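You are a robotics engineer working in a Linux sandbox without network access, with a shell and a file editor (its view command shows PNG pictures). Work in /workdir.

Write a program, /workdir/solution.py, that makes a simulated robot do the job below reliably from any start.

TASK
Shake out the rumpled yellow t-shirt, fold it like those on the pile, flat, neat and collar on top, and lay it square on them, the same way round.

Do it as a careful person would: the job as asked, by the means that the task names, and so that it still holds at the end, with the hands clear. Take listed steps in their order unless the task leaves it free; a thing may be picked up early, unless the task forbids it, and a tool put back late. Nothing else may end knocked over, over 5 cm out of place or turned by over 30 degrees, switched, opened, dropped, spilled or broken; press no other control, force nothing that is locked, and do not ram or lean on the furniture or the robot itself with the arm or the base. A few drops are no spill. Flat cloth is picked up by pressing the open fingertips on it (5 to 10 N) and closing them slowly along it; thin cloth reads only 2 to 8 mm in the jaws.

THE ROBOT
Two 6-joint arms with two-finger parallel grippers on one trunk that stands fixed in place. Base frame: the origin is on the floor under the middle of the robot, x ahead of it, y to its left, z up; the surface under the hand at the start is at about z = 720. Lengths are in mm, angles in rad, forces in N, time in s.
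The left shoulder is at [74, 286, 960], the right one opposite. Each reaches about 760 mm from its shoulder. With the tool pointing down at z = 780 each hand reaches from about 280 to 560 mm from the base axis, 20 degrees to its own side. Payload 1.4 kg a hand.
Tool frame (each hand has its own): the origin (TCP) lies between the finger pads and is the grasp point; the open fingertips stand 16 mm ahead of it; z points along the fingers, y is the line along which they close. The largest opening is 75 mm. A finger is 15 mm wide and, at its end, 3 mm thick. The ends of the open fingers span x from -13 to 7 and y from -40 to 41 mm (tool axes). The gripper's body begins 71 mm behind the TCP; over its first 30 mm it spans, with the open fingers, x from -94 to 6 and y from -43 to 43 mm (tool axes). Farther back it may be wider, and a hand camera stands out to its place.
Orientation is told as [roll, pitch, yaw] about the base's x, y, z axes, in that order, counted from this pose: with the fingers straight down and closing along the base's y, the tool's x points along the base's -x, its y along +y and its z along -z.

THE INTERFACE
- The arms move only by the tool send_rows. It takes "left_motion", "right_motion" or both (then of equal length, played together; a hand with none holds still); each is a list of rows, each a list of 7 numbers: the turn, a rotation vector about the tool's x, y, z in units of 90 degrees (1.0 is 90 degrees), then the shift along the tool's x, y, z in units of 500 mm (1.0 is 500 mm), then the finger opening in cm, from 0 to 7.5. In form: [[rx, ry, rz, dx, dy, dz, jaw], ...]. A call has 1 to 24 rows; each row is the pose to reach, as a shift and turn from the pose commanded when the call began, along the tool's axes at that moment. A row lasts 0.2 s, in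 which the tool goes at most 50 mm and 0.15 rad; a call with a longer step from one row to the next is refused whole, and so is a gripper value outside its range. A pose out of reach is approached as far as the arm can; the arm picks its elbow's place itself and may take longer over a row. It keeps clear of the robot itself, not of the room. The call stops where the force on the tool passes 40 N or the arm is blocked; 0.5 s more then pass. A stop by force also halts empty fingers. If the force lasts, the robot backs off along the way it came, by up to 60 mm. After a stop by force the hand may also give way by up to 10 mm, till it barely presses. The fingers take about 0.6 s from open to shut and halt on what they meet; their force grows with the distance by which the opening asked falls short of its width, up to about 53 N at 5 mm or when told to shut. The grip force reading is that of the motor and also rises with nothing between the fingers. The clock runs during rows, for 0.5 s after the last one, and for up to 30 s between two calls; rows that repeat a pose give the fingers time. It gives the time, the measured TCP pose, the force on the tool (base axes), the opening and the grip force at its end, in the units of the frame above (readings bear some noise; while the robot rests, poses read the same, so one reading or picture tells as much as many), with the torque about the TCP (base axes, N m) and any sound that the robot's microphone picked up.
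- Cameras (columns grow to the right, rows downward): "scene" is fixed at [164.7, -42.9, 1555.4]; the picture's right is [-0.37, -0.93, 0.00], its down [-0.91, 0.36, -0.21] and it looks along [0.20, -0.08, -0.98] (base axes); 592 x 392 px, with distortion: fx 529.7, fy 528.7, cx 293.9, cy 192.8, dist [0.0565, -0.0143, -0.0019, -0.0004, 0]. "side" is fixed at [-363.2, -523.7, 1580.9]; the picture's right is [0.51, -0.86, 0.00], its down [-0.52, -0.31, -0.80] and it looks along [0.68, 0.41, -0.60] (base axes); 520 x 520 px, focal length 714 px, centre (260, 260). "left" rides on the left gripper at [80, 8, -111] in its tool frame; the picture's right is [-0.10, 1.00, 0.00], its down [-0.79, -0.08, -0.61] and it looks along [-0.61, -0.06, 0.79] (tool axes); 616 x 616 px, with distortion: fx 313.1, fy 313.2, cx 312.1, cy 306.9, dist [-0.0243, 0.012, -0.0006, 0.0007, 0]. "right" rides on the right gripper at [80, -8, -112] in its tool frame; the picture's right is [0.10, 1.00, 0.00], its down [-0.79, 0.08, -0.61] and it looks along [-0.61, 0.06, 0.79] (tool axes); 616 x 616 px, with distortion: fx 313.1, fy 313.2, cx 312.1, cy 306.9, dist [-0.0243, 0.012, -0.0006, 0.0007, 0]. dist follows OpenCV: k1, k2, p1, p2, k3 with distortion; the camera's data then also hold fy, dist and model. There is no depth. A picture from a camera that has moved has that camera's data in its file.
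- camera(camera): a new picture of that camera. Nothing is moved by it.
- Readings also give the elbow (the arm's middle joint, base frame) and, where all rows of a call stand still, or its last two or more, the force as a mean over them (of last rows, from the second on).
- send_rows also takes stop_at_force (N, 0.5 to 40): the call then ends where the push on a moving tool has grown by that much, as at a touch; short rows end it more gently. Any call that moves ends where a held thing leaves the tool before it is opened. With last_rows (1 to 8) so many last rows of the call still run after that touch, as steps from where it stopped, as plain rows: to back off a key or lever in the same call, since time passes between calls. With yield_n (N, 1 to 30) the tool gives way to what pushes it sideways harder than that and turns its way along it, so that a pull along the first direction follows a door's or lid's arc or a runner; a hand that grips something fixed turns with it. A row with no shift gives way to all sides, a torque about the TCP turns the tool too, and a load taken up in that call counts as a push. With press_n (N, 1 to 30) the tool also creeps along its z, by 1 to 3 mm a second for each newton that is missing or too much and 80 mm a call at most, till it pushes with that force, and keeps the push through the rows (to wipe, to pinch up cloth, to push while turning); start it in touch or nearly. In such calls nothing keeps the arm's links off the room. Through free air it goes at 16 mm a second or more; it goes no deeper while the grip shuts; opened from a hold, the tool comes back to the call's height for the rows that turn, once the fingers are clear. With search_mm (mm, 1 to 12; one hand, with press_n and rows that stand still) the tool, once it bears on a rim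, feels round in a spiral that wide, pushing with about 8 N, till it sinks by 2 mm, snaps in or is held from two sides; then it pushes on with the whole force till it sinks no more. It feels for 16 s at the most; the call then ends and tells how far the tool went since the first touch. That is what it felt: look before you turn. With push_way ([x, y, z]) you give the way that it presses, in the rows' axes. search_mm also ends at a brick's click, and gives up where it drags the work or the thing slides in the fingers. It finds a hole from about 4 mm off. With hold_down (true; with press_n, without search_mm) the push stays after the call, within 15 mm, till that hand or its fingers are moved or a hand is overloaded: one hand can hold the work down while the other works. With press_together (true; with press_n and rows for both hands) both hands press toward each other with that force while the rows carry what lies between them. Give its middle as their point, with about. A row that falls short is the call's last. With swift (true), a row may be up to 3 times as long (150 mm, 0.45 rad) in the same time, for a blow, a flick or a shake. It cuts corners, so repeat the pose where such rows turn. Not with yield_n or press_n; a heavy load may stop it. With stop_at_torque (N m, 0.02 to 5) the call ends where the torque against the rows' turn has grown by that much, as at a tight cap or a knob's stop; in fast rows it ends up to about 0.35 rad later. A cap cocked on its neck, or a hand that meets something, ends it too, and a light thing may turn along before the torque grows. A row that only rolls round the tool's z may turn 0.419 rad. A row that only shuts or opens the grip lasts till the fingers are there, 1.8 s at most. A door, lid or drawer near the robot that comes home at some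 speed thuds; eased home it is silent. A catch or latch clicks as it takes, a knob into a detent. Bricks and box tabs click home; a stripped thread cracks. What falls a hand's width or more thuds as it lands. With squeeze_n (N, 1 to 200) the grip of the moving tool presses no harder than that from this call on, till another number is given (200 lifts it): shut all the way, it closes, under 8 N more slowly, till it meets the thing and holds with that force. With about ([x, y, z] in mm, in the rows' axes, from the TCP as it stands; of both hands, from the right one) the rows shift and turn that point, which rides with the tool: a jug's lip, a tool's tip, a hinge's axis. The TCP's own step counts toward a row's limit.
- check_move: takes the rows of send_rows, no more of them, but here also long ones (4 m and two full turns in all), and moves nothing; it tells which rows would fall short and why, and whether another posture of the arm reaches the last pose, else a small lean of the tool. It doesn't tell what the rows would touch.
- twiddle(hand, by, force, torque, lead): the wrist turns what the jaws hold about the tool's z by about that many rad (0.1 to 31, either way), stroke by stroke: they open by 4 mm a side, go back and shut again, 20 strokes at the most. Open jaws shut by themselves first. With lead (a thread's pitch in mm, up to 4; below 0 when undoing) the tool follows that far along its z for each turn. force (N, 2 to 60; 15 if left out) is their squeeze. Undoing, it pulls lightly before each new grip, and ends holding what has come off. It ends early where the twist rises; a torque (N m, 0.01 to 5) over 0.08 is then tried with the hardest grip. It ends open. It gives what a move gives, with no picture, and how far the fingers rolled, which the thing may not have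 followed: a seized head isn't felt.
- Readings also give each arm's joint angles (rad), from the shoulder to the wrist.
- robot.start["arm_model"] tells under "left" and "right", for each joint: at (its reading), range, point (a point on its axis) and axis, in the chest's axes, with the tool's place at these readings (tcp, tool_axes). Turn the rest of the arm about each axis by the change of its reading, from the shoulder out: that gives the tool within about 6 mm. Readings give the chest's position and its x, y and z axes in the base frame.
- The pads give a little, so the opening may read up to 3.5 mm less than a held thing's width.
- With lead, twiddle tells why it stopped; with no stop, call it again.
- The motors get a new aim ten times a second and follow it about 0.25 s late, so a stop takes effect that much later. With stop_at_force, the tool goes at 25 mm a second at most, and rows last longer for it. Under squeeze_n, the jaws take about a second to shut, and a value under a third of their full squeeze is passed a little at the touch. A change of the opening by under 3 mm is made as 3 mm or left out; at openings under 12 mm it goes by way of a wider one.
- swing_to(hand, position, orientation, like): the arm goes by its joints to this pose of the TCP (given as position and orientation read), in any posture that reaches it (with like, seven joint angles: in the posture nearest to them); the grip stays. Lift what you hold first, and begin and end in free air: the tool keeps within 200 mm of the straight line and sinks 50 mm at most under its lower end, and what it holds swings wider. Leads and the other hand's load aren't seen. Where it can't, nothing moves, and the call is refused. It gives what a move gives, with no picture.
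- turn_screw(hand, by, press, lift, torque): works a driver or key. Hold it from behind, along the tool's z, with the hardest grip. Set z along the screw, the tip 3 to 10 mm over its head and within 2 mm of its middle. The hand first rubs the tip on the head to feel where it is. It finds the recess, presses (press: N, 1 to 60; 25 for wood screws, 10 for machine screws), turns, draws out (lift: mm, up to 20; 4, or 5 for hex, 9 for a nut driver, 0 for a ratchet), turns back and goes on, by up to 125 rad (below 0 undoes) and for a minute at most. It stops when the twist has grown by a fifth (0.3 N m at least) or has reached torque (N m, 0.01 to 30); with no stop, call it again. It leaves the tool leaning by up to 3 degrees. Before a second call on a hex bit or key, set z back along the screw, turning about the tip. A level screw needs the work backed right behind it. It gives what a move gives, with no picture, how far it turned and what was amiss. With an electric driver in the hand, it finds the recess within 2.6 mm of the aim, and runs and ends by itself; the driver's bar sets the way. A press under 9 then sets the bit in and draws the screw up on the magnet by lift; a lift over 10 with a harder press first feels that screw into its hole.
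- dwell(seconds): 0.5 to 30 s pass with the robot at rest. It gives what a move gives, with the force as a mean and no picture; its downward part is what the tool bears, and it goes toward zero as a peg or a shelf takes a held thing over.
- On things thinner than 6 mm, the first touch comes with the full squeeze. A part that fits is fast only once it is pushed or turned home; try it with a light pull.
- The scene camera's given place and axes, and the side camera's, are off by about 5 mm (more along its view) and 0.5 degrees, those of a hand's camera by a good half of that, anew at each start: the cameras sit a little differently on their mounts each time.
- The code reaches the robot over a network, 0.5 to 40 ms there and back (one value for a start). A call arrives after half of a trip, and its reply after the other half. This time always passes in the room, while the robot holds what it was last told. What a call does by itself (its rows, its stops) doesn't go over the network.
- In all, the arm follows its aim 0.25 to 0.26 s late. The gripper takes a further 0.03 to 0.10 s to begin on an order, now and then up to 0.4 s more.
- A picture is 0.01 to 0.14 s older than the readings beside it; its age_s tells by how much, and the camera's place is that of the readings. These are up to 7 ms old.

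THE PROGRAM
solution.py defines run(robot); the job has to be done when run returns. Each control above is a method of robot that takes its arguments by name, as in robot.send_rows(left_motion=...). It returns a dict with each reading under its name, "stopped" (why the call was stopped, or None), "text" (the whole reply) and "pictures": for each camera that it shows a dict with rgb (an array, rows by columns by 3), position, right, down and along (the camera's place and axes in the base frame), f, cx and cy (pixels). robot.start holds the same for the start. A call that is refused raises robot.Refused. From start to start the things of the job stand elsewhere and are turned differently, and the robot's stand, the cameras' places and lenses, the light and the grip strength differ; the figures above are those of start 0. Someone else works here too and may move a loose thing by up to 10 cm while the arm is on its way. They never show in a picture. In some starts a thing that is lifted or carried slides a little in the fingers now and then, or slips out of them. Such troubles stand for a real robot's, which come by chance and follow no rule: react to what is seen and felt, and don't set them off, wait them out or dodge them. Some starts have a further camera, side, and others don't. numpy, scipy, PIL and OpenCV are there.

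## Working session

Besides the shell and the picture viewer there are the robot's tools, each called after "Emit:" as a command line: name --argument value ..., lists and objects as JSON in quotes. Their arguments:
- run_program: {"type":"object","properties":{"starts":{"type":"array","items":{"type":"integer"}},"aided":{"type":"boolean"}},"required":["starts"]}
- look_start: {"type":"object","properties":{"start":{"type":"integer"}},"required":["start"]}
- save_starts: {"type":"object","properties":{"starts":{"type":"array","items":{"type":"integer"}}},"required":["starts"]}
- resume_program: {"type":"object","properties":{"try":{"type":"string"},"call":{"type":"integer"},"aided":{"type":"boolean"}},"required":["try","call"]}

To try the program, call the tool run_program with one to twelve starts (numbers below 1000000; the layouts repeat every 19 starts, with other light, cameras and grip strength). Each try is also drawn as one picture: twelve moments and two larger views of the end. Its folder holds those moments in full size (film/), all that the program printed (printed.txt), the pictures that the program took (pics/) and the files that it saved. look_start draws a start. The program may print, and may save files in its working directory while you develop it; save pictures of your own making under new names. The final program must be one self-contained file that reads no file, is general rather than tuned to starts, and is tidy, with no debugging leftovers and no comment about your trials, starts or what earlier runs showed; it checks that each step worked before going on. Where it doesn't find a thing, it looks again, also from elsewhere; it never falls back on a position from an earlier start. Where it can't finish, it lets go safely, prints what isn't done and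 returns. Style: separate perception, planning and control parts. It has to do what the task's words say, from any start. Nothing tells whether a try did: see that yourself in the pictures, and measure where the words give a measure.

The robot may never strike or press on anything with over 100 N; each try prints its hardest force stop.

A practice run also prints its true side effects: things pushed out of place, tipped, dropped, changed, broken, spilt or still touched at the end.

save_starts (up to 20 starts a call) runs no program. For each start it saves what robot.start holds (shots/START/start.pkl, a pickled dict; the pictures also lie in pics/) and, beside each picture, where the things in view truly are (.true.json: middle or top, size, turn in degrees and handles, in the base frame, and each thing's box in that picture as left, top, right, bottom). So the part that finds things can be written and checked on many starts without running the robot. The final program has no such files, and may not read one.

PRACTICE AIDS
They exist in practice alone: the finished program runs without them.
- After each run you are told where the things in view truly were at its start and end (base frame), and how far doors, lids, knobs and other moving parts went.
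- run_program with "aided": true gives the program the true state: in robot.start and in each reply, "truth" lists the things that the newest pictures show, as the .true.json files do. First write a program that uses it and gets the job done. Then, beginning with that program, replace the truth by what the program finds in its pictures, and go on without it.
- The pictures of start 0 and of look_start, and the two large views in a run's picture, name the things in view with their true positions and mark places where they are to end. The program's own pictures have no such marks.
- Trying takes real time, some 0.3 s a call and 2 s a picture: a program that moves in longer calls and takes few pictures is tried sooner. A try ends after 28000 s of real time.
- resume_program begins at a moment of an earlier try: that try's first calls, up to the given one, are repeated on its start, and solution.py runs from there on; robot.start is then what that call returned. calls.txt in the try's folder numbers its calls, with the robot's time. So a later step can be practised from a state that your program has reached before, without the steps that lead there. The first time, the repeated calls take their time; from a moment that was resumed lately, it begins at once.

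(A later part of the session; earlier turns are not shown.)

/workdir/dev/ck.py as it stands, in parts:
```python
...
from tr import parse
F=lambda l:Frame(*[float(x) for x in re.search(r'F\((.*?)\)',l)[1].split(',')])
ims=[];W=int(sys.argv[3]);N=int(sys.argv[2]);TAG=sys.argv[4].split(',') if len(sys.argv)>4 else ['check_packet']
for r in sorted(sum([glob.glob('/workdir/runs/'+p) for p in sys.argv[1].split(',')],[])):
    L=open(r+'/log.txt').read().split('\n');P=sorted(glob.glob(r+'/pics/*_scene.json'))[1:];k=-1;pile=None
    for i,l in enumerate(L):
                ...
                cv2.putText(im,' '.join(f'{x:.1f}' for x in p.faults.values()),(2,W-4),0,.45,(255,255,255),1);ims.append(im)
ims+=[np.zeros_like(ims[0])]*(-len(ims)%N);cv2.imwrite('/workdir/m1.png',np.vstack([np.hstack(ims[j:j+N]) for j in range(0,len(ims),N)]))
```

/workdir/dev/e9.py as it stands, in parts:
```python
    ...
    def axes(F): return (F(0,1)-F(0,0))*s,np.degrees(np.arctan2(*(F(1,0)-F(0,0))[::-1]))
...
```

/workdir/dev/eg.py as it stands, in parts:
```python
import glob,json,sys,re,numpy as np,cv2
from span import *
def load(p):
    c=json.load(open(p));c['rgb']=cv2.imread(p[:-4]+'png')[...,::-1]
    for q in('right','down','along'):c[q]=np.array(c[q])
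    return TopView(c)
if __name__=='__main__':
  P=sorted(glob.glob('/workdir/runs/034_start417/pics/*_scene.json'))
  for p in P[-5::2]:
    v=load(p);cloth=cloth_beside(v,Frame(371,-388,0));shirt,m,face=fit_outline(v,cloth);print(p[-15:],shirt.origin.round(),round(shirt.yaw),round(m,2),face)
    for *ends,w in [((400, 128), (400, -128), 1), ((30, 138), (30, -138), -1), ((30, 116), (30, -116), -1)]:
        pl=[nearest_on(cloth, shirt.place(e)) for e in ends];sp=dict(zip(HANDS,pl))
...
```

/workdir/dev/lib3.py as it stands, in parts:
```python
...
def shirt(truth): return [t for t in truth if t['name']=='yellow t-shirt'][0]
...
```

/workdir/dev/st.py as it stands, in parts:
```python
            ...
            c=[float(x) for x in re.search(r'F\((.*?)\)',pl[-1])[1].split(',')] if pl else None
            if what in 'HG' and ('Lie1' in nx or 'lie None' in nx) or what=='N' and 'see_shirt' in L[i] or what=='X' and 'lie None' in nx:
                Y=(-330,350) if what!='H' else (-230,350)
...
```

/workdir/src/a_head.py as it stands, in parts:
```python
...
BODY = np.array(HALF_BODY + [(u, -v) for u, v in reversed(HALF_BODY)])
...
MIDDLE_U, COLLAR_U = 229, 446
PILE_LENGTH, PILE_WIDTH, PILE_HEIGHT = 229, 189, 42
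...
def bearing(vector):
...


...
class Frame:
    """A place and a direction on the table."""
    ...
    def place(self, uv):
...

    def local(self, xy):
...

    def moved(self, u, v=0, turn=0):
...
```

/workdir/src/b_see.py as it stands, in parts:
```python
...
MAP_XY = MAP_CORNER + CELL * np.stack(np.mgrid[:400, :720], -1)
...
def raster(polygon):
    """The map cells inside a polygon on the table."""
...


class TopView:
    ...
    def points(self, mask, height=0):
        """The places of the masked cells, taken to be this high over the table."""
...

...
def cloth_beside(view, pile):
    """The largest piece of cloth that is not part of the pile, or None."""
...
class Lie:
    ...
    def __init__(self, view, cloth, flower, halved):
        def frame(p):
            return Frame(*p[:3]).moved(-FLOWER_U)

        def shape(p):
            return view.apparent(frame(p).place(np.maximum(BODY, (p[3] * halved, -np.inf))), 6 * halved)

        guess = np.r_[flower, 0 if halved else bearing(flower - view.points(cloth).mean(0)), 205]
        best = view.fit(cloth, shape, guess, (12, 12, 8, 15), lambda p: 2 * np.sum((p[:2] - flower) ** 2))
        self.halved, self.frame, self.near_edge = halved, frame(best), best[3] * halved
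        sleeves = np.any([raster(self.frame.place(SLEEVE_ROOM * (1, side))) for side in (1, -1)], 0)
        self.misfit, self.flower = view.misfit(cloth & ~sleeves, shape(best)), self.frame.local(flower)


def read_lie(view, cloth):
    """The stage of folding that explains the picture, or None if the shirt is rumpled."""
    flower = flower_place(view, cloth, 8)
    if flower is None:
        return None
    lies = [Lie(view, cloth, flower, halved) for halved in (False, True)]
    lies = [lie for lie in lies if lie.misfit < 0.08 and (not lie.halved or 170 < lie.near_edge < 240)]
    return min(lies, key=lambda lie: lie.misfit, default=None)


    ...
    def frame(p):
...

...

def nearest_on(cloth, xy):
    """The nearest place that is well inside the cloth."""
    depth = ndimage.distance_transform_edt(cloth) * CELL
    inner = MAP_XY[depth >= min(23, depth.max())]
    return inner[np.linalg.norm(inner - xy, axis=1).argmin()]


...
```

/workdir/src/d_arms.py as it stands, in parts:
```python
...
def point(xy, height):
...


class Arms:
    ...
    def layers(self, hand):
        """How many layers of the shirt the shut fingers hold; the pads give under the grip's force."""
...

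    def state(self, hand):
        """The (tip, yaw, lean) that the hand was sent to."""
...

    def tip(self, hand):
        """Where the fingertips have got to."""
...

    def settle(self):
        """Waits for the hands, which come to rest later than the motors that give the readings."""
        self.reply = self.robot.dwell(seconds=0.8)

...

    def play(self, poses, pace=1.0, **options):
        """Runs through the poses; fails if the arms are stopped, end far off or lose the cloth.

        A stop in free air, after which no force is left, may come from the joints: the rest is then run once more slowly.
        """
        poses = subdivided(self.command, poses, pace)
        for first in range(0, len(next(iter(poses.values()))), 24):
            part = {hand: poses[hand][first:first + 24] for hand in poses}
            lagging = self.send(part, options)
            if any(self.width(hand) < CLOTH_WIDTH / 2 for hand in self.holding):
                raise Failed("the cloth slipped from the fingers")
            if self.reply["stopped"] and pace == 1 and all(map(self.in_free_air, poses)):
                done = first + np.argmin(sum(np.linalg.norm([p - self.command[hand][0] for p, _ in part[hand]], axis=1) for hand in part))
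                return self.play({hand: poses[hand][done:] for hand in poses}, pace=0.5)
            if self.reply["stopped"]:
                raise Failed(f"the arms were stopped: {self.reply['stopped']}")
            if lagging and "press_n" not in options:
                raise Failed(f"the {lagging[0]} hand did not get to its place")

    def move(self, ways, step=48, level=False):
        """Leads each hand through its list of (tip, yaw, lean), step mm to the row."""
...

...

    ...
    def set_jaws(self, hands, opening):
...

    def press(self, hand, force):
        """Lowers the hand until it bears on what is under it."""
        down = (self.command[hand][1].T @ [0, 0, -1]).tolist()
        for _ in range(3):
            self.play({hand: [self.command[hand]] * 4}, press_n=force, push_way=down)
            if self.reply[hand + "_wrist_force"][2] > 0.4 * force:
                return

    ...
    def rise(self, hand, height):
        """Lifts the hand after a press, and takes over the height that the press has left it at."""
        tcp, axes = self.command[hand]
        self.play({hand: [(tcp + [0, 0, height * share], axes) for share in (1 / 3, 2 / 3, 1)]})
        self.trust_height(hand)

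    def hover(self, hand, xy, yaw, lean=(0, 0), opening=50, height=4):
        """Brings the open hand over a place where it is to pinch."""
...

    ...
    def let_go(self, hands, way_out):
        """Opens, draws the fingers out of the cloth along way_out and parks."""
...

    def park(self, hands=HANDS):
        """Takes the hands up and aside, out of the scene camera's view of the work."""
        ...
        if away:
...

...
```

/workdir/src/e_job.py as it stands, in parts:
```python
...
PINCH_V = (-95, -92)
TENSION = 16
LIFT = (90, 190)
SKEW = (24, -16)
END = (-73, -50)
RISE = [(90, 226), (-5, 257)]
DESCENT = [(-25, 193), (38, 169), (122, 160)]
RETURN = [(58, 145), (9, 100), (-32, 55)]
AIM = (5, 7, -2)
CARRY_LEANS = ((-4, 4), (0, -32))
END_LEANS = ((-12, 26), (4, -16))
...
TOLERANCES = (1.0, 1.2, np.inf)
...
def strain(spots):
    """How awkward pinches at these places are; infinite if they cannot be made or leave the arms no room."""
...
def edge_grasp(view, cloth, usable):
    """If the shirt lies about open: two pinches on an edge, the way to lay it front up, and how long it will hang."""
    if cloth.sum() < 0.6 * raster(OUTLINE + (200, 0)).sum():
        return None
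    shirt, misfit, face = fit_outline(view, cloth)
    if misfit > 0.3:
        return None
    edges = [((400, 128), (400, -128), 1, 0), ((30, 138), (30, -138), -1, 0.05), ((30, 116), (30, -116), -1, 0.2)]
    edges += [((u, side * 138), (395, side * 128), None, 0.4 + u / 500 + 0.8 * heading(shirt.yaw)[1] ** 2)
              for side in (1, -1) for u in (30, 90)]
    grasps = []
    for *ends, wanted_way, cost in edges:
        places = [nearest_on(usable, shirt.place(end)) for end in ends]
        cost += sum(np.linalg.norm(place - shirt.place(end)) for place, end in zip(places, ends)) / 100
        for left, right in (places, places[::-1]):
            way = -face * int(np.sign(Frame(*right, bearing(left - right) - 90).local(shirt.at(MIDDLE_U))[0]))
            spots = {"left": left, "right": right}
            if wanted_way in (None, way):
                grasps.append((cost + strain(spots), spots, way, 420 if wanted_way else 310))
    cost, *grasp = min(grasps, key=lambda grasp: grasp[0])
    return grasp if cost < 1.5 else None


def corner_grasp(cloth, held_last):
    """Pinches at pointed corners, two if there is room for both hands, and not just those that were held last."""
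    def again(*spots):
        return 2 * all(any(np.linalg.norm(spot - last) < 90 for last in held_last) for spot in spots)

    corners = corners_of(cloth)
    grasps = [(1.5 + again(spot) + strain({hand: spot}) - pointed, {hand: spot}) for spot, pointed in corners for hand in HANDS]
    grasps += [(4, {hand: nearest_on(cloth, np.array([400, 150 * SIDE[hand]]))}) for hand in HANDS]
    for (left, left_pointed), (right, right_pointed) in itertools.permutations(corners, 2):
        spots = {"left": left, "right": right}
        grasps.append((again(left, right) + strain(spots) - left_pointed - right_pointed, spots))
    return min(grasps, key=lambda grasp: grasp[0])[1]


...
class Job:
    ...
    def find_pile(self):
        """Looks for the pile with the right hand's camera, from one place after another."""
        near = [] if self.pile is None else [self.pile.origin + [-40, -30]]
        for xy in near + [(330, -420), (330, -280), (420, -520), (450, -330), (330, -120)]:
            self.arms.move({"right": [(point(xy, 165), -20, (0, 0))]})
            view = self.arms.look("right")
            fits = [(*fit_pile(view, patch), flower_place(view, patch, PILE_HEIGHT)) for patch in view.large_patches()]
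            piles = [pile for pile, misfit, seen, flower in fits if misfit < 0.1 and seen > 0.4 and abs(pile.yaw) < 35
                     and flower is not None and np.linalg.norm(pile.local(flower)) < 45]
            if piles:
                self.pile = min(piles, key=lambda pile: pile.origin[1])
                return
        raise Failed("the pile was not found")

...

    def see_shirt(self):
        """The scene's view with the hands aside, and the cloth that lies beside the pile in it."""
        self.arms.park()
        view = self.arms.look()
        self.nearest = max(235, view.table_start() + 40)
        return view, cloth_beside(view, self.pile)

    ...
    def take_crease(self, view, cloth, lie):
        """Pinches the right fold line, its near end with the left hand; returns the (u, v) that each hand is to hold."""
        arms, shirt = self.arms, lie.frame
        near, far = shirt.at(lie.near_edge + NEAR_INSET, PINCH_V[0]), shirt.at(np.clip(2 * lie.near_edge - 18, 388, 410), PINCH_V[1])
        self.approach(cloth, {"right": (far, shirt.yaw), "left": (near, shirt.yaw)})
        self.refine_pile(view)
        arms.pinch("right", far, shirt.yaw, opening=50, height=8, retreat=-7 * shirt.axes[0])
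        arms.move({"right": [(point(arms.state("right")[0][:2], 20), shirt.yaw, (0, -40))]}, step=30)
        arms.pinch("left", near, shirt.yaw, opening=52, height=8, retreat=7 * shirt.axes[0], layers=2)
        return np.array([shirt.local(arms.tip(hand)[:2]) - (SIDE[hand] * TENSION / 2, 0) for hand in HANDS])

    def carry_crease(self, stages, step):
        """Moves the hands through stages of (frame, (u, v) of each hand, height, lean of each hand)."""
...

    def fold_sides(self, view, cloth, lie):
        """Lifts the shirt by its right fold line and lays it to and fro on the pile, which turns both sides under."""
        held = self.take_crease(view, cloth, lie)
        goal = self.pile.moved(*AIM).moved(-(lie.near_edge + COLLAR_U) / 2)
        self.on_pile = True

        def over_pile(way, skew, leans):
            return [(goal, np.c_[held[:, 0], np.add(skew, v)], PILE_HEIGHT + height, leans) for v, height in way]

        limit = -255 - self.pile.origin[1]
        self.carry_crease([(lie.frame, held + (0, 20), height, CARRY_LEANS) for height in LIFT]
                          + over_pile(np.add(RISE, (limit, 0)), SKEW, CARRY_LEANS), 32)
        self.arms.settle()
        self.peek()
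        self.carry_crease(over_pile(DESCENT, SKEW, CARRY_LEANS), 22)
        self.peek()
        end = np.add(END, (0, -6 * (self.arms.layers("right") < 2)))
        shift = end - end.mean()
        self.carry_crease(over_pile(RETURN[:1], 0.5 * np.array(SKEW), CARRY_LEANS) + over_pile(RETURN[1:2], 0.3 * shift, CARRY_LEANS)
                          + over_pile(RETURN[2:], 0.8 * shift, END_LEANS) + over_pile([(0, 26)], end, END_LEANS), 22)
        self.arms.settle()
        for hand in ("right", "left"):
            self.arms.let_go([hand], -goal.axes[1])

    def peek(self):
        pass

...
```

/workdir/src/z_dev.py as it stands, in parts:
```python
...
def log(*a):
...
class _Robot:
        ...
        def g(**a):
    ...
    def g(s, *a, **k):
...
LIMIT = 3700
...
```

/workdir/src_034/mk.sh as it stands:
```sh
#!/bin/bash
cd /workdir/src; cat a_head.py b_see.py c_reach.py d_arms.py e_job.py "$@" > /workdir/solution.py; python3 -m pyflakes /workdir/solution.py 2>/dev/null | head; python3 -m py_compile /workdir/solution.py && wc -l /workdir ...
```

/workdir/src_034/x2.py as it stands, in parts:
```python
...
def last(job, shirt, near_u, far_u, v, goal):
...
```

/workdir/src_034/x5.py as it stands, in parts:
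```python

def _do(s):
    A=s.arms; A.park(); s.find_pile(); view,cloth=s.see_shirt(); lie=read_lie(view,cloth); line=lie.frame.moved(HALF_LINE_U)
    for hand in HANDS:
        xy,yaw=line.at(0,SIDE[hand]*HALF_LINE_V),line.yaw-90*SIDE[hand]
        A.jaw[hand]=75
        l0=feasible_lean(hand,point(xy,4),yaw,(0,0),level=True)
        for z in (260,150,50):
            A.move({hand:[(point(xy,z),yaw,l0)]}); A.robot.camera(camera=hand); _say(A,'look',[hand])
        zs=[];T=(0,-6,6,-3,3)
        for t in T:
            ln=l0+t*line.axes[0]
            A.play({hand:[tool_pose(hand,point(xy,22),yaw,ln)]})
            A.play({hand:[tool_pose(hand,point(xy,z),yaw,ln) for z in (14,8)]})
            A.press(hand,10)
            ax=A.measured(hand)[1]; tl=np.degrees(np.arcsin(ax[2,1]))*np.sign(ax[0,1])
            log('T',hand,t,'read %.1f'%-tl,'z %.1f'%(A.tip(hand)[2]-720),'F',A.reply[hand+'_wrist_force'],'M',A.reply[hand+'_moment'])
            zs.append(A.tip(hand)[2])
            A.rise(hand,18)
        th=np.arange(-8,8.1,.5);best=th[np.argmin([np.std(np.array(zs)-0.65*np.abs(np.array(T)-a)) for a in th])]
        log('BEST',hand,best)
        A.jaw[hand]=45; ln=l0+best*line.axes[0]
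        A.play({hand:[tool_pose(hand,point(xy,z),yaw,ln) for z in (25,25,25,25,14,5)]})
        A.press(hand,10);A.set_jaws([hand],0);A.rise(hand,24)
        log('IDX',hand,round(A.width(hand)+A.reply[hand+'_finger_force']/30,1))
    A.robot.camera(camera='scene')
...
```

```bash
cd /workdir/src; cat > ed.py <<'E'
def sub(f,*pairs):
    s=open(f).read()
    for a,b in pairs:
        assert s.count(a)==1,(f,a,s.count(a))
        s=s.replace(a,b)
    open(f,'w').write(s)
def cut(f,a,b,new=''):
    s=open(f).read();i=s.index(a);j=s.index(b,i);open(f,'w').write(s[:i]+new+s[j:])
E
python3 - <<'E'
from ed import *
sub('b_see.py',
('np.maximum(BODY, (p[3] * halved, -np.inf))','np.maximum(BODY, (p[3], -np.inf))'),
('view.points(cloth).mean(0)), 205]','view.points(cloth).mean(0)), 205 * halved]'),
('frame(best), best[3] * halved','frame(best), best[3]'),
('(not lie.halved or 170 < lie.near_edge < 240)','(188 < lie.near_edge < 240 if lie.halved else lie.near_edge < 70)'),
('def nearest_on(','''def hem_likeness(cloth, first, second):
    """How much the cloth at two of its corners looks like the hem between the straight sides (0 to 1)."""
    edge = Frame(*(first + second) / 2, bearing(first - second) - 90)
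    edge = edge.moved(0, 0, 180 * (edge.local(MAP_XY[cloth].mean(0))[0] < 0))
    body, around = (raster(edge.place([(u, -v), (u, v), (120, v), (120, -v)])) for u, v in ((-19, 163), (-60, 215)))
    return max(0, 1 - ((cloth & around) ^ body).sum() / body.sum() / 0.3)


def nearest_on('''))
sub('d_arms.py',
('def play(self, poses, pace=1.0, **options):','def play(self, poses, pace=1.0, pressing=False, **options):'),
('if lagging and "press_n" not in options:','if lagging and not pressing:'),
('* 4}, press_n=force','* 4}, pressing=True, press_n=force'),
('for share in (1 / 3, 2 / 3, 1)]})','for share in (1 / 3, 2 / 3, 1)]}, pressing=True)'),
('''    def settle(self):''','''    def lag(self, hand):
        """How far the fingertips are from where they were sent."""
        return self.tip(hand) - self.state(hand)[0]

    def settle(self):'''))
sub('e_job.py',
('''"""Pinches at pointed corners, two if there is room for both hands, and not just those that were held last."""''',
 '''"""Pinches at the hem's or other pointed corners, two if there is room, and not just those that were held last."""'''),
('strain(spots) - left_pointed - right_pointed, spots))','strain(spots) - left_pointed - right_pointed - 2 * hem_likeness(cloth, left, right), spots))'),
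('way, 420 if wanted_way else 310','way, 470 if wanted_way else 310'),
('TENSION = 16','TENSION, TAUT_LAG = 16, 19'),
('RISE = [(90, 226), (-5, 257)]','RISE = [(-5, 226), (-100, 257)]'),
('CARRY_LEANS = ((-4, 4)','CARRY_LEANS = ((-7, 6)'),
('''        arms.move({"right": [(point(arms.state("right")[0][:2], 20), shirt.yaw, (0, -40))]}, step=30)
        arms.pinch("left", near, shirt.yaw, opening=52''','''        arms.move({"right": [(point(arms.state("right")[0][:2], 22), shirt.yaw, (4, -44))]}, step=30)
        arms.pinch("left", near, shirt.yaw, -6 * shirt.axes[0], opening=52'''))
cut('e_job.py','    def fold_sides','    def peek','''    def fold_sides(self, view, cloth, lie):
        """Lifts the shirt by its right fold line and lays it to and fro on the pile, which turns both sides under."""
        arms, held = self.arms, self.take_crease(view, cloth, lie)
        goal = self.pile.moved(*AIM).moved(-(lie.near_edge + COLLAR_U) / 2)
        self.on_pile = True

        def over_pile(way, skew, leans, ahead=(0, 0)):
            return [(goal, np.c_[held[:, 0] + ahead, np.add(skew, v)], PILE_HEIGHT + height, leans) for v, height in way]

        self.carry_crease([(lie.frame, held + (0, 20), height, CARRY_LEANS) for height in LIFT] + over_pile(RISE, SKEW, CARRY_LEANS), 32)
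        arms.settle()
        self.peek()
        # The taut crease is a ruler: more lag means that the left hand, far from its own side, stands nearer than it reads.
        excess = np.clip(arms.lag("left")[0] - arms.lag("right")[0] - TAUT_LAG, -8, 22)
        high, low = excess * np.array([[1.25, 0.35], [0.85, 0.35]])
        self.carry_crease(over_pile(RISE[-1:] + DESCENT[:1], SKEW, CARRY_LEANS, high) + over_pile(DESCENT[1:], SKEW, CARRY_LEANS, low), 22)
        self.peek()
        end = np.add(END, (0, -6 * (arms.layers("right") < 2)))
        shift = end - end.mean()
        self.carry_crease(over_pile(RETURN[:1], 0.5 * np.array(SKEW), CARRY_LEANS, low) + over_pile(RETURN[1:2], 0.3 * shift, CARRY_LEANS, low)
                          + over_pile(RETURN[2:], 0.8 * shift, END_LEANS, low) + over_pile([(0, 26)], end, END_LEANS, low), 22)
        arms.settle()
        for hand in ("right", "left"):
            arms.let_go([hand], -goal.axes[1])

''')
open('x7.py','w').write('''
def _do(s):
    A = s.arms; A.park(); import os; n = int(os.getcwd().split('_start')[-1]) % 4
    py, dy, ex = [(-208, 0, 22), (-160, 0, 22), (-208, -15, 0), (-208, 15, 22)][n]
    def approach(c, p):
        A.error.update(left=(np.array([-9., 12 + dy, 0]), .5, np.array([-6, 5.8])), right=(np.array([6., 16 + dy, 0]), -3.2, np.array([.3, 0])))
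    def pinch(hand, xy, yaw, lean=(0, 0), **k):
        A.hover(hand, xy, yaw, lean, 50, 8); A.move({hand: [(point(xy, 20), yaw, lean)]}); A.set_jaws([hand], 10)
    s.approach, s.refine_pile, A.pinch, s.peek = approach, lambda v: 0, pinch, lambda: 0
    A.lag = lambda h: np.array([(19 + ex) * (h == 'left'), 0, 0])
    s.pile = Frame(380, py, 0)
    class L: frame = Frame(42, py + 265, -1); near_edge = 214
    s.fold_sides(None, None, L)
Job.do = _do
''')
E
bash mk.sh z_dev.py x7.py; cd ../dev; cat > hs2.py <<'E'
from eg import *
rows=[];W=int(sys.argv[2]);N=int(sys.argv[3]);ims=[]
for r in sorted(sum([glob.glob('/workdir/runs/'+p) for p in sys.argv[1].split(',')],[])):
    L=open(r+'/log.txt').read().split('\n');P=sorted(glob.glob(r+'/pics/*_scene.json'))[1:];k=-1;pile=None
    for i,l in enumerate(L):
        if 'fit_pile' in l and (pile is None or float(re.search(r'F\(.*?,(.*?),',l)[1])<-130): pile=Frame(*[float(x) for x in re.search(r'F\((.*?)\)',l)[1].split(',')])
        if l.startswith('PIC') and l.split()[2]=='scene':
            k+=1
            if k<len(P) and (l.split()[3]=='see_shirt' and 'lie None' in L[i+1] or l.split()[3]=='end'):
                v=load(P[k]);cloth=cloth_beside(v,pile)
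                if cloth is None: continue
                im=np.ascontiguousarray(v.rgb.astype(np.uint8)[...,::-1]);lie=read_lie(v,cloth);g=edge_grasp(v,cloth,cloth);sp=g[0] if g else corner_grasp(cloth,[])
                for h,(x,y) in sp.items(): cv2.circle(im,(int((y+720)/2),int((x-100)/2)),9,(0,0,255) if h=='right' else (255,0,0),-1)
                im=cv2.resize(im[20:370,130:570][::-1,::-1],(W,W*350//440),interpolation=cv2.INTER_AREA)
                t=r[-3:]+(f' L e{lie.near_edge:.0f} m{lie.misfit:.2f}' if lie else '')+(f' E{g[1]}' if g else '')+(f' h{hem_likeness(cloth,*sp.values()):.1f}' if len(sp)==2 else '')
                cv2.putText(im,t,(2,11),0,.38,(255,255,255),1);ims.append(im)
ims+=[np.zeros_like(ims[0])]*(-len(ims)%N);cv2.imwrite('/workdir/m1.png',np.vstack([np.hstack(ims[j:j+N]) for j in range(0,len(ims),N)]))
E
time python3 hs2.py '034_start398,034_start417,035_start436,035_start455,03[23]_*' 160 12
```

```text
1151 /workdir/solution.py
real	0m22.084s
user	0m21.071s
sys	0m0.465s
```

View /workdir/m1.png

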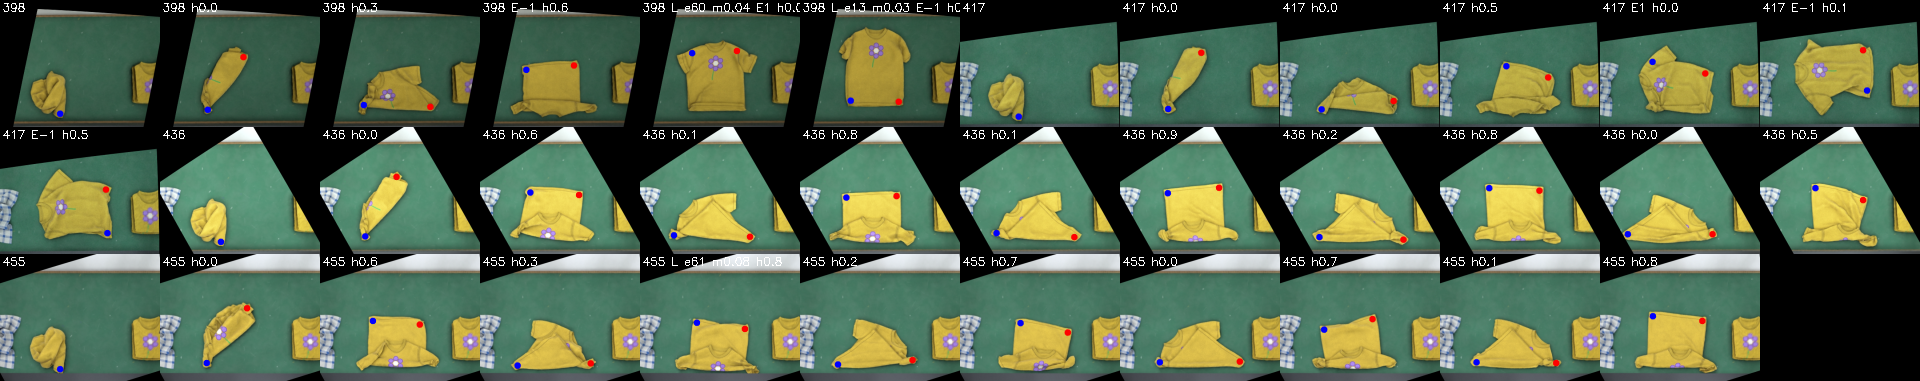

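Emit:
run_program --starts '[380,357,338,319]' --aided true

```text
start 380: the program ran to its end; ended at 34 s after 19 calls; force stops 0; side effects: none; picture: runs/036_start380/film.png
truly, at the start (base frame, mm): yellow t-shirt middle [422.0, -74.0, 722.0], its own corners (two of the hem, then the upper outer ends) [[198.0, 102.0, 722.0], [183.0, -230.0, 722.0], [525.0, -332.0, 723.0], [548.0, 172.0, 723.0]], the middle of its top edge [625.0, -84.0, 722.0], 100% lying open; folded yellow t-shirt middle [371.0, -488.0, 751.0], turned -89.0 degrees; folded yellow t-shirt middle [369.0, -485.0, 730.0], turned -91.0 degrees; checked tea towel middle [364.0, 360.0, 733.0], its own corners [[203.0, 254.0, 721.0], [487.0, 213.0, 721.0], [517.0, 466.0, 721.0], [240.0, 479.0, 721.0]], 48% lying open
truly, at the end (base frame, mm): yellow t-shirt middle [422.0, -74.0, 722.0], its own corners (two of the hem, then the upper outer ends) [[198.0, 102.0, 722.0], [183.0, -230.0, 722.0], [525.0, -332.0, 723.0], [548.0, 172.0, 723.0]], the middle of its top edge [625.0, -84.0, 722.0], 100% lying open; folded yellow t-shirt middle [371.0, -488.0, 751.0], turned -89.0 degrees; checked tea towel middle [364.0, 360.0, 733.0], its own corners [[203.0, 254.0, 721.0], [487.0, 213.0, 721.0], [517.0, 466.0, 721.0], [240.0, 479.0, 721.0]], 48% lying open; folded yellow t-shirt middle [369.0, -485.0, 730.0], turned -91.0 degrees

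start 357: the program ran to its end; ended at 35 s after 19 calls; force stops 0; side effects: none; picture: runs/036_start357/film.png
truly, at the start (base frame, mm): yellow t-shirt middle [397.0, 70.0, 722.0], its own corners (two of the hem, then the upper outer ends) [[159.0, 228.0, 722.0], [172.0, -105.0, 722.0], [521.0, -178.0, 723.0], [502.0, 327.0, 723.0]], the middle of its top edge [600.0, 78.0, 722.0], 100% lying open; folded yellow t-shirt middle [371.0, -338.0, 751.0], turned -89.0 degrees; folded yellow t-shirt middle [369.0, -335.0, 730.0], turned -91.0 degrees; checked tea towel middle [364.0, 510.0, 733.0], its own corners [[203.0, 404.0, 721.0], [487.0, 363.0, 721.0], [517.0, 616.0, 721.0], [240.0, 629.0, 721.0]], 48% lying open
truly, at the end (base frame, mm): yellow t-shirt middle [397.0, 70.0, 722.0], its own corners (two of the hem, then the upper outer ends) [[159.0, 228.0, 722.0], [172.0, -105.0, 722.0], [521.0, -178.0, 723.0], [502.0, 327.0, 723.0]], the middle of its top edge [600.0, 78.0, 722.0], 100% lying open; folded yellow t-shirt middle [371.0, -338.0, 751.0], turned -89.0 degrees; folded yellow t-shirt middle [369.0, -335.0, 730.0], turned -91.0 degrees; checked tea towel middle [364.0, 510.0, 733.0], its own corners [[203.0, 404.0, 721.0], [487.0, 363.0, 721.0], [517.0, 616.0, 721.0], [240.0, 629.0, 721.0]], 48% lying open

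start 338: the program ran to its end; ended at 35 s after 19 calls; force stops 0; side effects: none; picture: runs/036_start338/film.png
truly, at the start (base frame, mm): yellow t-shirt middle [397.0, 70.0, 722.0], its own corners (two of the hem, then the upper outer ends) [[159.0, 228.0, 722.0], [172.0, -105.0, 722.0], [521.0, -178.0, 723.0], [502.0, 327.0, 723.0]], the middle of its top edge [600.0, 78.0, 722.0], 100% lying open; folded yellow t-shirt middle [371.0, -338.0, 751.0], turned -89.0 degrees; folded yellow t-shirt middle [369.0, -335.0, 730.0], turned -91.0 degrees; checked tea towel middle [364.0, 510.0, 733.0], its own corners [[203.0, 404.0, 721.0], [487.0, 363.0, 721.0], [517.0, 616.0, 721.0], [240.0, 629.0, 721.0]], 48% lying open
truly, at the end (base frame, mm): yellow t-shirt middle [397.0, 70.0, 722.0], its own corners (two of the hem, then the upper outer ends) [[159.0, 228.0, 722.0], [172.0, -105.0, 722.0], [521.0, -178.0, 723.0], [502.0, 327.0, 723.0]], the middle of its top edge [600.0, 78.0, 722.0], 100% lying open; folded yellow t-shirt middle [371.0, -338.0, 751.0], turned -89.0 degrees; folded yellow t-shirt middle [369.0, -335.0, 730.0], turned -91.0 degrees; checked tea towel middle [364.0, 510.0, 733.0], its own corners [[203.0, 404.0, 721.0], [487.0, 363.0, 721.0], [517.0, 616.0, 721.0], [240.0, 629.0, 721.0]], 48% lying open

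start 319: the program ran to its end; ended at 34 s after 19 calls; force stops 0; side effects: none; picture: runs/036_start319/film.png
truly, at the start (base frame, mm): yellow t-shirt middle [397.0, 70.0, 722.0], its own corners (two of the hem, then the upper outer ends) [[159.0, 228.0, 722.0], [172.0, -105.0, 722.0], [521.0, -178.0, 723.0], [502.0, 327.0, 723.0]], the middle of its top edge [600.0, 78.0, 722.0], 100% lying open; folded yellow t-shirt middle [371.0, -338.0, 751.0], turned -89.0 degrees; folded yellow t-shirt middle [369.0, -335.0, 730.0], turned -91.0 degrees; checked tea towel middle [364.0, 510.0, 733.0], its own corners [[203.0, 404.0, 721.0], [487.0, 363.0, 721.0], [517.0, 616.0, 721.0], [240.0, 629.0, 721.0]], 48% lying open
truly, at the end (base frame, mm): yellow t-shirt middle [397.0, 70.0, 722.0], its own corners (two of the hem, then the upper outer ends) [[159.0, 228.0, 722.0], [172.0, -105.0, 722.0], [521.0, -178.0, 723.0], [502.0, 327.0, 723.0]], the middle of its top edge [600.0, 78.0, 722.0], 100% lying open; folded yellow t-shirt middle [371.0, -338.0, 751.0], turned -89.0 degrees; folded yellow t-shirt middle [369.0, -335.0, 730.0], turned -91.0 degrees; checked tea towel middle [364.0, 510.0, 733.0], its own corners [[203.0, 404.0, 721.0], [487.0, 363.0, 721.0], [517.0, 616.0, 721.0], [240.0, 629.0, 721.0]], 48% lying open
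```

```bash
cd /workdir/runs; grep -h "!\|FAIL\|Error" 036_*/log.txt | cut -c1-160; cd ../src; cat > v1.py <<'E'

def setup(robot):
    import os
    s = int(os.getcwd().split('_start')[-1])
    globals().update(VARS.get(s, {})); log('V', s, VARS.get(s))
A = dict(TAG='A', TOLERANCES=(99, 99), LIMIT=2000)
H = dict(TAG='H', TOLERANCES=(99, 99), LIMIT=2300)
R = dict(TAG='R', TOLERANCES=(0, 99))
VARS = {**{s: A for s in range(418, 474)}, **{s: H for s in (474, 493)}, 1: globals()[__import__('os').environ.get('V', 'A')]}
E
bash mk.sh z_dev.py v1.py; V=A python3 fake.py "((326,-96,-1),(471,-488,0))" 2>&1 | tail -4
```

```text
1146 /workdir/solution.py
Fold 1 is not quite neat: it bulges
F(463,-487,0.0) 165.19999999999982
```

Emit:
run_program --starts '[418,419,421,424,425,426,429,431,432,434,474,493]' --aided true

```text
start 418: the program ran to its end; ended at 221 s after 161 calls; force stops 0; side effects: none; picture: runs/037_start418/film.png
truly, at the start (base frame, mm): yellow t-shirt middle [422.0, -74.0, 722.0], its own corners (two of the hem, then the upper outer ends) [[198.0, 103.0, 722.0], [183.0, -230.0, 722.0], [525.0, -332.0, 723.0], [548.0, 173.0, 723.0]], the middle of its top edge [625.0, -83.0, 722.0], 100% lying open; folded yellow t-shirt middle [371.0, -488.0, 751.0], turned -89.0 degrees; folded yellow t-shirt middle [369.0, -485.0, 730.0], turned -91.0 degrees; checked tea towel middle [364.0, 360.0, 733.0], its own corners [[203.0, 254.0, 721.0], [487.0, 214.0, 721.0], [517.0, 467.0, 721.0], [239.0, 479.0, 721.0]], 48% lying open
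truly, at the end (base frame, mm): yellow t-shirt middle [383.0, -483.0, 772.0], its own corners (two of the hem, then the upper outer ends) [[456.0, -476.0, 768.0], [468.0, -501.0, 764.0], [396.0, -445.0, 775.0], [438.0, -486.0, 763.0]], the middle of its top edge [503.0, -477.0, 758.0], 29% lying open; folded yellow t-shirt middle [383.0, -489.0, 751.0], turned -90.0 degrees; checked tea towel middle [364.0, 360.0, 733.0], its own corners [[203.0, 254.0, 721.0], [473.0, 207.0, 721.0], [518.0, 467.0, 721.0], [239.0, 479.0, 721.0]], 48% lying open; folded yellow t-shirt middle [383.0, -488.0, 730.0], turned -91.0 degrees

start 419: the program ran to its end; ended at 211 s after 146 calls; force stops 0; side effects: none; picture: runs/037_start419/film.png
truly, at the start (base frame, mm): yellow t-shirt middle [421.0, 15.0, 722.0], its own corners (two of the hem, then the upper outer ends) [[183.0, 172.0, 722.0], [197.0, -161.0, 722.0], [546.0, -232.0, 722.0], [525.0, 272.0, 723.0]], the middle of its top edge [624.0, 23.0, 722.0], 100% lying open; folded yellow t-shirt middle [371.0, -388.0, 751.0], turned -89.0 degrees; folded yellow t-shirt middle [369.0, -385.0, 730.0], turned -91.0 degrees; checked tea towel middle [364.0, 460.0, 733.0], its own corners [[203.0, 354.0, 721.0], [487.0, 313.0, 721.0], [517.0, 566.0, 721.0], [240.0, 579.0, 721.0]], 48% lying open
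truly, at the end (base frame, mm): yellow t-shirt middle [383.0, -378.0, 773.0], its own corners (two of the hem, then the upper outer ends) [[466.0, -374.0, 763.0], [472.0, -407.0, 763.0], [383.0, -346.0, 770.0], [446.0, -383.0, 763.0]], the middle of its top edge [502.0, -378.0, 763.0], 29% lying open; folded yellow t-shirt middle [392.0, -377.0, 751.0], turned -90.0 degrees; checked tea towel middle [364.0, 460.0, 733.0], its own corners [[203.0, 354.0, 721.0], [486.0, 313.0, 721.0], [517.0, 566.0, 721.0], [240.0, 579.0, 721.0]], 48% lying open; folded yellow t-shirt middle [389.0, -379.0, 730.0], turned -90.0 degrees

start 421: the program ran to its end; ended at 208 s after 148 calls; force stops 0; side effects: none; picture: runs/037_start421/film.png
truly, at the start (base frame, mm): yellow t-shirt middle [434.0, 25.0, 722.0], its own corners (two of the hem, then the upper outer ends) [[200.0, 187.0, 722.0], [206.0, -146.0, 722.0], [554.0, -225.0, 723.0], [544.0, 279.0, 723.0]], the middle of its top edge [637.0, 29.0, 722.0], 100% lying open; checked tea towel middle [364.0, 460.0, 733.0], its own corners [[203.0, 354.0, 721.0], [487.0, 313.0, 721.0], [517.0, 566.0, 721.0], [240.0, 579.0, 721.0]], 48% lying open; folded yellow t-shirt middle [371.0, -388.0, 751.0], turned -89.0 degrees; folded yellow t-shirt middle [369.0, -385.0, 730.0], turned -91.0 degrees
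truly, at the end (base frame, mm): yellow t-shirt middle [387.0, -388.0, 773.0], its own corners (two of the hem, then the upper outer ends) [[473.0, -406.0, 773.0], [473.0, -423.0, 764.0], [387.0, -369.0, 772.0], [473.0, -373.0, 763.0]], the middle of its top edge [500.0, -367.0, 763.0], 28% lying open; folded yellow t-shirt middle [396.0, -386.0, 751.0], turned -87.0 degrees; checked tea towel middle [364.0, 460.0, 733.0], its own corners [[203.0, 354.0, 721.0], [487.0, 313.0, 721.0], [517.0, 566.0, 721.0], [240.0, 579.0, 721.0]], 48% lying open; folded yellow t-shirt middle [397.0, -385.0, 730.0], turned -87.0 degrees

start 424: the program ran to its end; ended at 211 s after 150 calls; force stops 0; side effects: none; picture: runs/037_start424/film.png
truly, at the start (base frame, mm): yellow t-shirt middle [396.0, 24.0, 722.0], its own corners (two of the hem, then the upper outer ends) [[161.0, 185.0, 722.0], [169.0, -148.0, 722.0], [517.0, -225.0, 723.0], [505.0, 279.0, 723.0]], the middle of its top edge [599.0, 29.0, 722.0], 100% lying open; folded yellow t-shirt middle [371.0, -388.0, 751.0], turned -89.0 degrees; folded yellow t-shirt middle [369.0, -385.0, 730.0], turned -91.0 degrees; checked tea towel middle [364.0, 460.0, 733.0], its own corners [[203.0, 354.0, 721.0], [487.0, 313.0, 721.0], [517.0, 566.0, 721.0], [240.0, 579.0, 721.0]], 48% lying open
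truly, at the end (base frame, mm): yellow t-shirt middle [368.0, -403.0, 771.0], its own corners (two of the hem, then the upper outer ends) [[459.0, -398.0, 763.0], [440.0, -428.0, 763.0], [358.0, -388.0, 770.0], [418.0, -391.0, 763.0]], the middle of its top edge [482.0, -407.0, 766.0], 29% lying open; folded yellow t-shirt middle [374.0, -386.0, 751.0], turned -90.0 degrees; checked tea towel middle [364.0, 460.0, 733.0], its own corners [[203.0, 354.0, 721.0], [486.0, 313.0, 721.0], [517.0, 566.0, 721.0], [240.0, 579.0, 721.0]], 48% lying open; folded yellow t-shirt middle [372.0, -388.0, 730.0], turned -91.0 degrees

start 425: the program ran to its end; ended at 223 s after 153 calls; force stops 0; side effects: none; picture: runs/037_start425/film.png
truly, at the start (base frame, mm): yellow t-shirt middle [403.0, -28.0, 722.0], its own corners (two of the hem, then the upper outer ends) [[169.0, 135.0, 722.0], [174.0, -198.0, 722.0], [522.0, -279.0, 723.0], [514.0, 226.0, 723.0]], the middle of its top edge [606.0, -25.0, 722.0], 100% lying open; folded yellow t-shirt middle [371.0, -438.0, 751.0], turned -89.0 degrees; folded yellow t-shirt middle [369.0, -435.0, 730.0], turned -91.0 degrees; checked tea towel middle [364.0, 410.0, 733.0], its own corners [[203.0, 304.0, 721.0], [487.0, 263.0, 721.0], [517.0, 516.0, 721.0], [240.0, 529.0, 721.0]], 48% lying open
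truly, at the end (base frame, mm): yellow t-shirt middle [394.0, -458.0, 771.0], its own corners (two of the hem, then the upper outer ends) [[470.0, -465.0, 763.0], [451.0, -520.0, 767.0], [406.0, -436.0, 772.0], [456.0, -453.0, 762.0]], the middle of its top edge [509.0, -456.0, 761.0], 30% lying open; folded yellow t-shirt middle [394.0, -437.0, 751.0], turned -88.0 degrees; checked tea towel middle [364.0, 410.0, 733.0], its own corners [[203.0, 304.0, 721.0], [464.0, 257.0, 721.0], [520.0, 516.0, 721.0], [240.0, 529.0, 721.0]], 48% lying open; folded yellow t-shirt middle [395.0, -432.0, 730.0], turned -87.0 degrees

start 426: the program ran to its end; ended at 225 s after 166 calls; force stops 0; side effects: none; picture: runs/037_start426/film.png
truly, at the start (base frame, mm): yellow t-shirt middle [466.0, -85.0, 722.0], its own corners (two of the hem, then the upper outer ends) [[238.0, 87.0, 722.0], [231.0, -246.0, 722.0], [575.0, -340.0, 723.0], [587.0, 165.0, 723.0]], the middle of its top edge [669.0, -90.0, 722.0], 100% lying open; folded yellow t-shirt middle [421.0, -488.0, 751.0], turned -89.0 degrees; folded yellow t-shirt middle [419.0, -485.0, 730.0], turned -91.0 degrees; checked tea towel middle [414.0, 360.0, 733.0], its own corners [[253.0, 254.0, 721.0], [537.0, 214.0, 721.0], [567.0, 467.0, 721.0], [289.0, 479.0, 721.0]], 48% lying open
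truly, at the end (base frame, mm): yellow t-shirt middle [420.0, -478.0, 772.0], its own corners (two of the hem, then the upper outer ends) [[499.0, -449.0, 764.0], [507.0, -486.0, 766.0], [449.0, -433.0, 771.0], [482.0, -485.0, 762.0]], the middle of its top edge [537.0, -473.0, 763.0], 30% lying open; folded yellow t-shirt middle [425.0, -485.0, 751.0], turned -86.0 degrees; checked tea towel middle [414.0, 360.0, 733.0], its own corners [[253.0, 255.0, 721.0], [536.0, 213.0, 721.0], [567.0, 467.0, 721.0], [289.0, 479.0, 721.0]], 48% lying open; folded yellow t-shirt middle [430.0, -482.0, 730.0], turned -88.0 degrees

start 429: the program ran to its end; ended at 231 s after 169 calls; force stops 0; side effects: none; picture: runs/037_start429/film.png
truly, at the start (base frame, mm): yellow t-shirt middle [554.0, -95.0, 722.0], its own corners (two of the hem, then the upper outer ends) [[325.0, 74.0, 722.0], [321.0, -259.0, 722.0], [666.0, -349.0, 723.0], [672.0, 156.0, 723.0]], the middle of its top edge [757.0, -98.0, 722.0], 100% lying open; folded yellow t-shirt middle [471.0, -488.0, 751.0], turned -89.0 degrees; folded yellow t-shirt middle [469.0, -485.0, 730.0], turned -91.0 degrees; checked tea towel middle [464.0, 360.0, 733.0], its own corners [[303.0, 254.0, 721.0], [587.0, 213.0, 721.0], [617.0, 466.0, 721.0], [340.0, 479.0, 721.0]], 48% lying open
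truly, at the end (base frame, mm): yellow t-shirt middle [465.0, -480.0, 772.0], its own corners (two of the hem, then the upper outer ends) [[543.0, -495.0, 769.0], [545.0, -534.0, 770.0], [479.0, -462.0, 775.0], [538.0, -490.0, 763.0]], the middle of its top edge [583.0, -479.0, 760.0], 29% lying open; folded yellow t-shirt middle [466.0, -478.0, 751.0], turned -90.0 degrees; folded yellow t-shirt middle [465.0, -480.0, 730.0], turned -91.0 degrees; checked tea towel middle [464.0, 360.0, 733.0], its own corners [[302.0, 255.0, 721.0], [586.0, 213.0, 721.0], [617.0, 466.0, 721.0], [340.0, 479.0, 721.0]], 48% lying open

start 431: the program ran to its end; ended at 207 s after 144 calls; force stops 0; side effects: none; picture: runs/037_start431/film.png
truly, at the start (base frame, mm): yellow t-shirt middle [415.0, 63.0, 722.0], its own corners (two of the hem, then the upper outer ends) [[182.0, 227.0, 722.0], [186.0, -106.0, 722.0], [533.0, -188.0, 723.0], [527.0, 317.0, 723.0]], the middle of its top edge [618.0, 65.0, 722.0], 100% lying open; folded yellow t-shirt middle [371.0, -338.0, 751.0], turned -89.0 degrees; folded yellow t-shirt middle [369.0, -335.0, 730.0], turned -91.0 degrees
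truly, at the end (base frame, mm): yellow t-shirt middle [375.0, -325.0, 773.0], its own corners (two of the hem, then the upper outer ends) [[451.0, -331.0, 767.0], [455.0, -342.0, 764.0], [365.0, -291.0, 770.0], [441.0, -326.0, 763.0]], the middle of its top edge [492.0, -334.0, 763.0], 28% lying open; folded yellow t-shirt middle [390.0, -327.0, 751.0], turned -89.0 degrees; checked tea towel middle [364.0, 510.0, 733.0], its own corners [[203.0, 404.0, 721.0], [487.0, 363.0, 721.0], [517.0, 616.0, 721.0], [240.0, 629.0, 721.0]], 48% lying open; folded yellow t-shirt middle [387.0, -327.0, 730.0], turned -89.0 degrees

start 432: the program ran to its end; ended at 222 s after 162 calls; force stops 0; side effects: none; picture: runs/037_start432/film.png
truly, at the start (base frame, mm): yellow t-shirt middle [394.0, -85.0, 722.0], its own corners (two of the hem, then the upper outer ends) [[168.0, 88.0, 722.0], [157.0, -244.0, 722.0], [501.0, -341.0, 723.0], [516.0, 163.0, 723.0]], the middle of its top edge [597.0, -92.0, 722.0], 100% lying open; folded yellow t-shirt middle [371.0, -488.0, 751.0], turned -89.0 degrees; folded yellow t-shirt middle [369.0, -485.0, 730.0], turned -91.0 degrees; checked tea towel middle [364.0, 360.0, 733.0], its own corners [[203.0, 254.0, 721.0], [487.0, 213.0, 721.0], [517.0, 466.0, 721.0], [240.0, 479.0, 721.0]], 48% lying open
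truly, at the end (base frame, mm): yellow t-shirt middle [381.0, -483.0, 773.0], its own corners (two of the hem, then the upper outer ends) [[456.0, -483.0, 772.0], [450.0, -489.0, 774.0], [383.0, -453.0, 773.0], [446.0, -465.0, 763.0]], the middle of its top edge [502.0, -469.0, 763.0], 29% lying open; folded yellow t-shirt middle [396.0, -485.0, 751.0], turned -87.0 degrees; checked tea towel middle [364.0, 360.0, 733.0], its own corners [[203.0, 254.0, 721.0], [480.0, 210.0, 721.0], [518.0, 466.0, 721.0], [240.0, 479.0, 721.0]], 48% lying open; folded yellow t-shirt middle [397.0, -484.0, 730.0], turned -87.0 degrees

start 434: the program ran to its end; ended at 221 s after 155 calls; force stops 0; side effects: none; picture: runs/037_start434/film.png
truly, at the start (base frame, mm): yellow t-shirt middle [546.0, 68.0, 722.0], its own corners (two of the hem, then the upper outer ends) [[301.0, 214.0, 722.0], [330.0, -118.0, 722.0], [682.0, -173.0, 723.0], [639.0, 330.0, 723.0]], the middle of its top edge [748.0, 86.0, 722.0], 100% lying open; folded yellow t-shirt middle [471.0, -338.0, 751.0], turned -89.0 degrees; folded yellow t-shirt middle [469.0, -335.0, 730.0], turned -91.0 degrees
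truly, at the end (base frame, mm): yellow t-shirt middle [452.0, -331.0, 773.0], its own corners (two of the hem, then the upper outer ends) [[492.0, -358.0, 764.0], [494.0, -313.0, 780.0], [490.0, -309.0, 774.0], [513.0, -310.0, 763.0]], the middle of its top edge [583.0, -314.0, 763.0], 30% lying open; folded yellow t-shirt middle [474.0, -334.0, 751.0], turned -86.0 degrees; folded yellow t-shirt middle [475.0, -333.0, 730.0], turned -88.0 degrees; checked tea towel middle [464.0, 510.0, 733.0], its own corners [[303.0, 404.0, 721.0], [587.0, 363.0, 721.0], [617.0, 616.0, 721.0], [340.0, 629.0, 721.0]], 48% lying open

start 474: the program ran to its end; ended at 225 s after 139 calls; force stops 0; side effects: none; picture: runs/037_start474/film.png
truly, at the start (base frame, mm): yellow t-shirt middle [302.0, 144.0, 747.0], its own corners (two of the hem, then the upper outer ends) [[294.0, 137.0, 721.0], [351.0, 153.0, 721.0], [390.0, 163.0, 722.0], [213.0, 121.0, 721.0]], the middle of its top edge [403.0, 108.0, 723.0], 24% lying open; folded yellow t-shirt middle [371.0, -388.0, 751.0], turned -89.0 degrees; folded yellow t-shirt middle [369.0, -385.0, 730.0], turned -91.0 degrees
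truly, at the end (base frame, mm): yellow t-shirt middle [370.0, 49.0, 731.0], its own corners (two of the hem, then the upper outer ends) [[391.0, -177.0, 723.0], [379.0, -130.0, 733.0], [400.0, 190.0, 731.0], [427.0, 48.0, 729.0]], the middle of its top edge [345.0, 200.0, 727.0], 61% lying open; folded yellow t-shirt middle [371.0, -388.0, 751.0], turned -89.0 degrees; checked tea towel middle [364.0, 460.0, 733.0], its own corners [[203.0, 354.0, 721.0], [487.0, 313.0, 721.0], [517.0, 566.0, 721.0], [240.0, 579.0, 721.0]], 48% lying open; folded yellow t-shirt middle [369.0, -385.0, 730.0], turned -91.0 degrees

start 493: the program ran to its end; ended at 232 s after 132 calls; force stops 0; side effects: none; picture: runs/037_start493/film.png
truly, at the start (base frame, mm): yellow t-shirt middle [302.0, 144.0, 747.0], its own corners (two of the hem, then the upper outer ends) [[294.0, 137.0, 721.0], [351.0, 153.0, 721.0], [390.0, 163.0, 722.0], [213.0, 121.0, 721.0]], the middle of its top edge [403.0, 108.0, 723.0], 24% lying open; folded yellow t-shirt middle [371.0, -388.0, 751.0], turned -89.0 degrees; folded yellow t-shirt middle [369.0, -385.0, 730.0], turned -91.0 degrees; checked tea towel middle [364.0, 460.0, 733.0], its own corners [[203.0, 354.0, 721.0], [487.0, 313.0, 721.0], [517.0, 566.0, 721.0], [240.0, 579.0, 721.0]], 48% lying open
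truly, at the end (base frame, mm): yellow t-shirt middle [356.0, 95.0, 728.0], its own corners (two of the hem, then the upper outer ends) [[420.0, 242.0, 728.0], [413.0, -18.0, 722.0], [366.0, -78.0, 721.0], [420.0, 251.0, 757.0]], the middle of its top edge [477.0, 88.0, 722.0], 51% lying open; folded yellow t-shirt middle [371.0, -388.0, 751.0], turned -89.0 degrees; checked tea towel middle [364.0, 460.0, 733.0], its own corners [[203.0, 354.0, 721.0], [487.0, 313.0, 721.0], [517.0, 566.0, 721.0], [240.0, 579.0, 721.0]], 48% lying open; folded yellow t-shirt middle [369.0, -385.0, 730.0], turned -91.0 degrees
```

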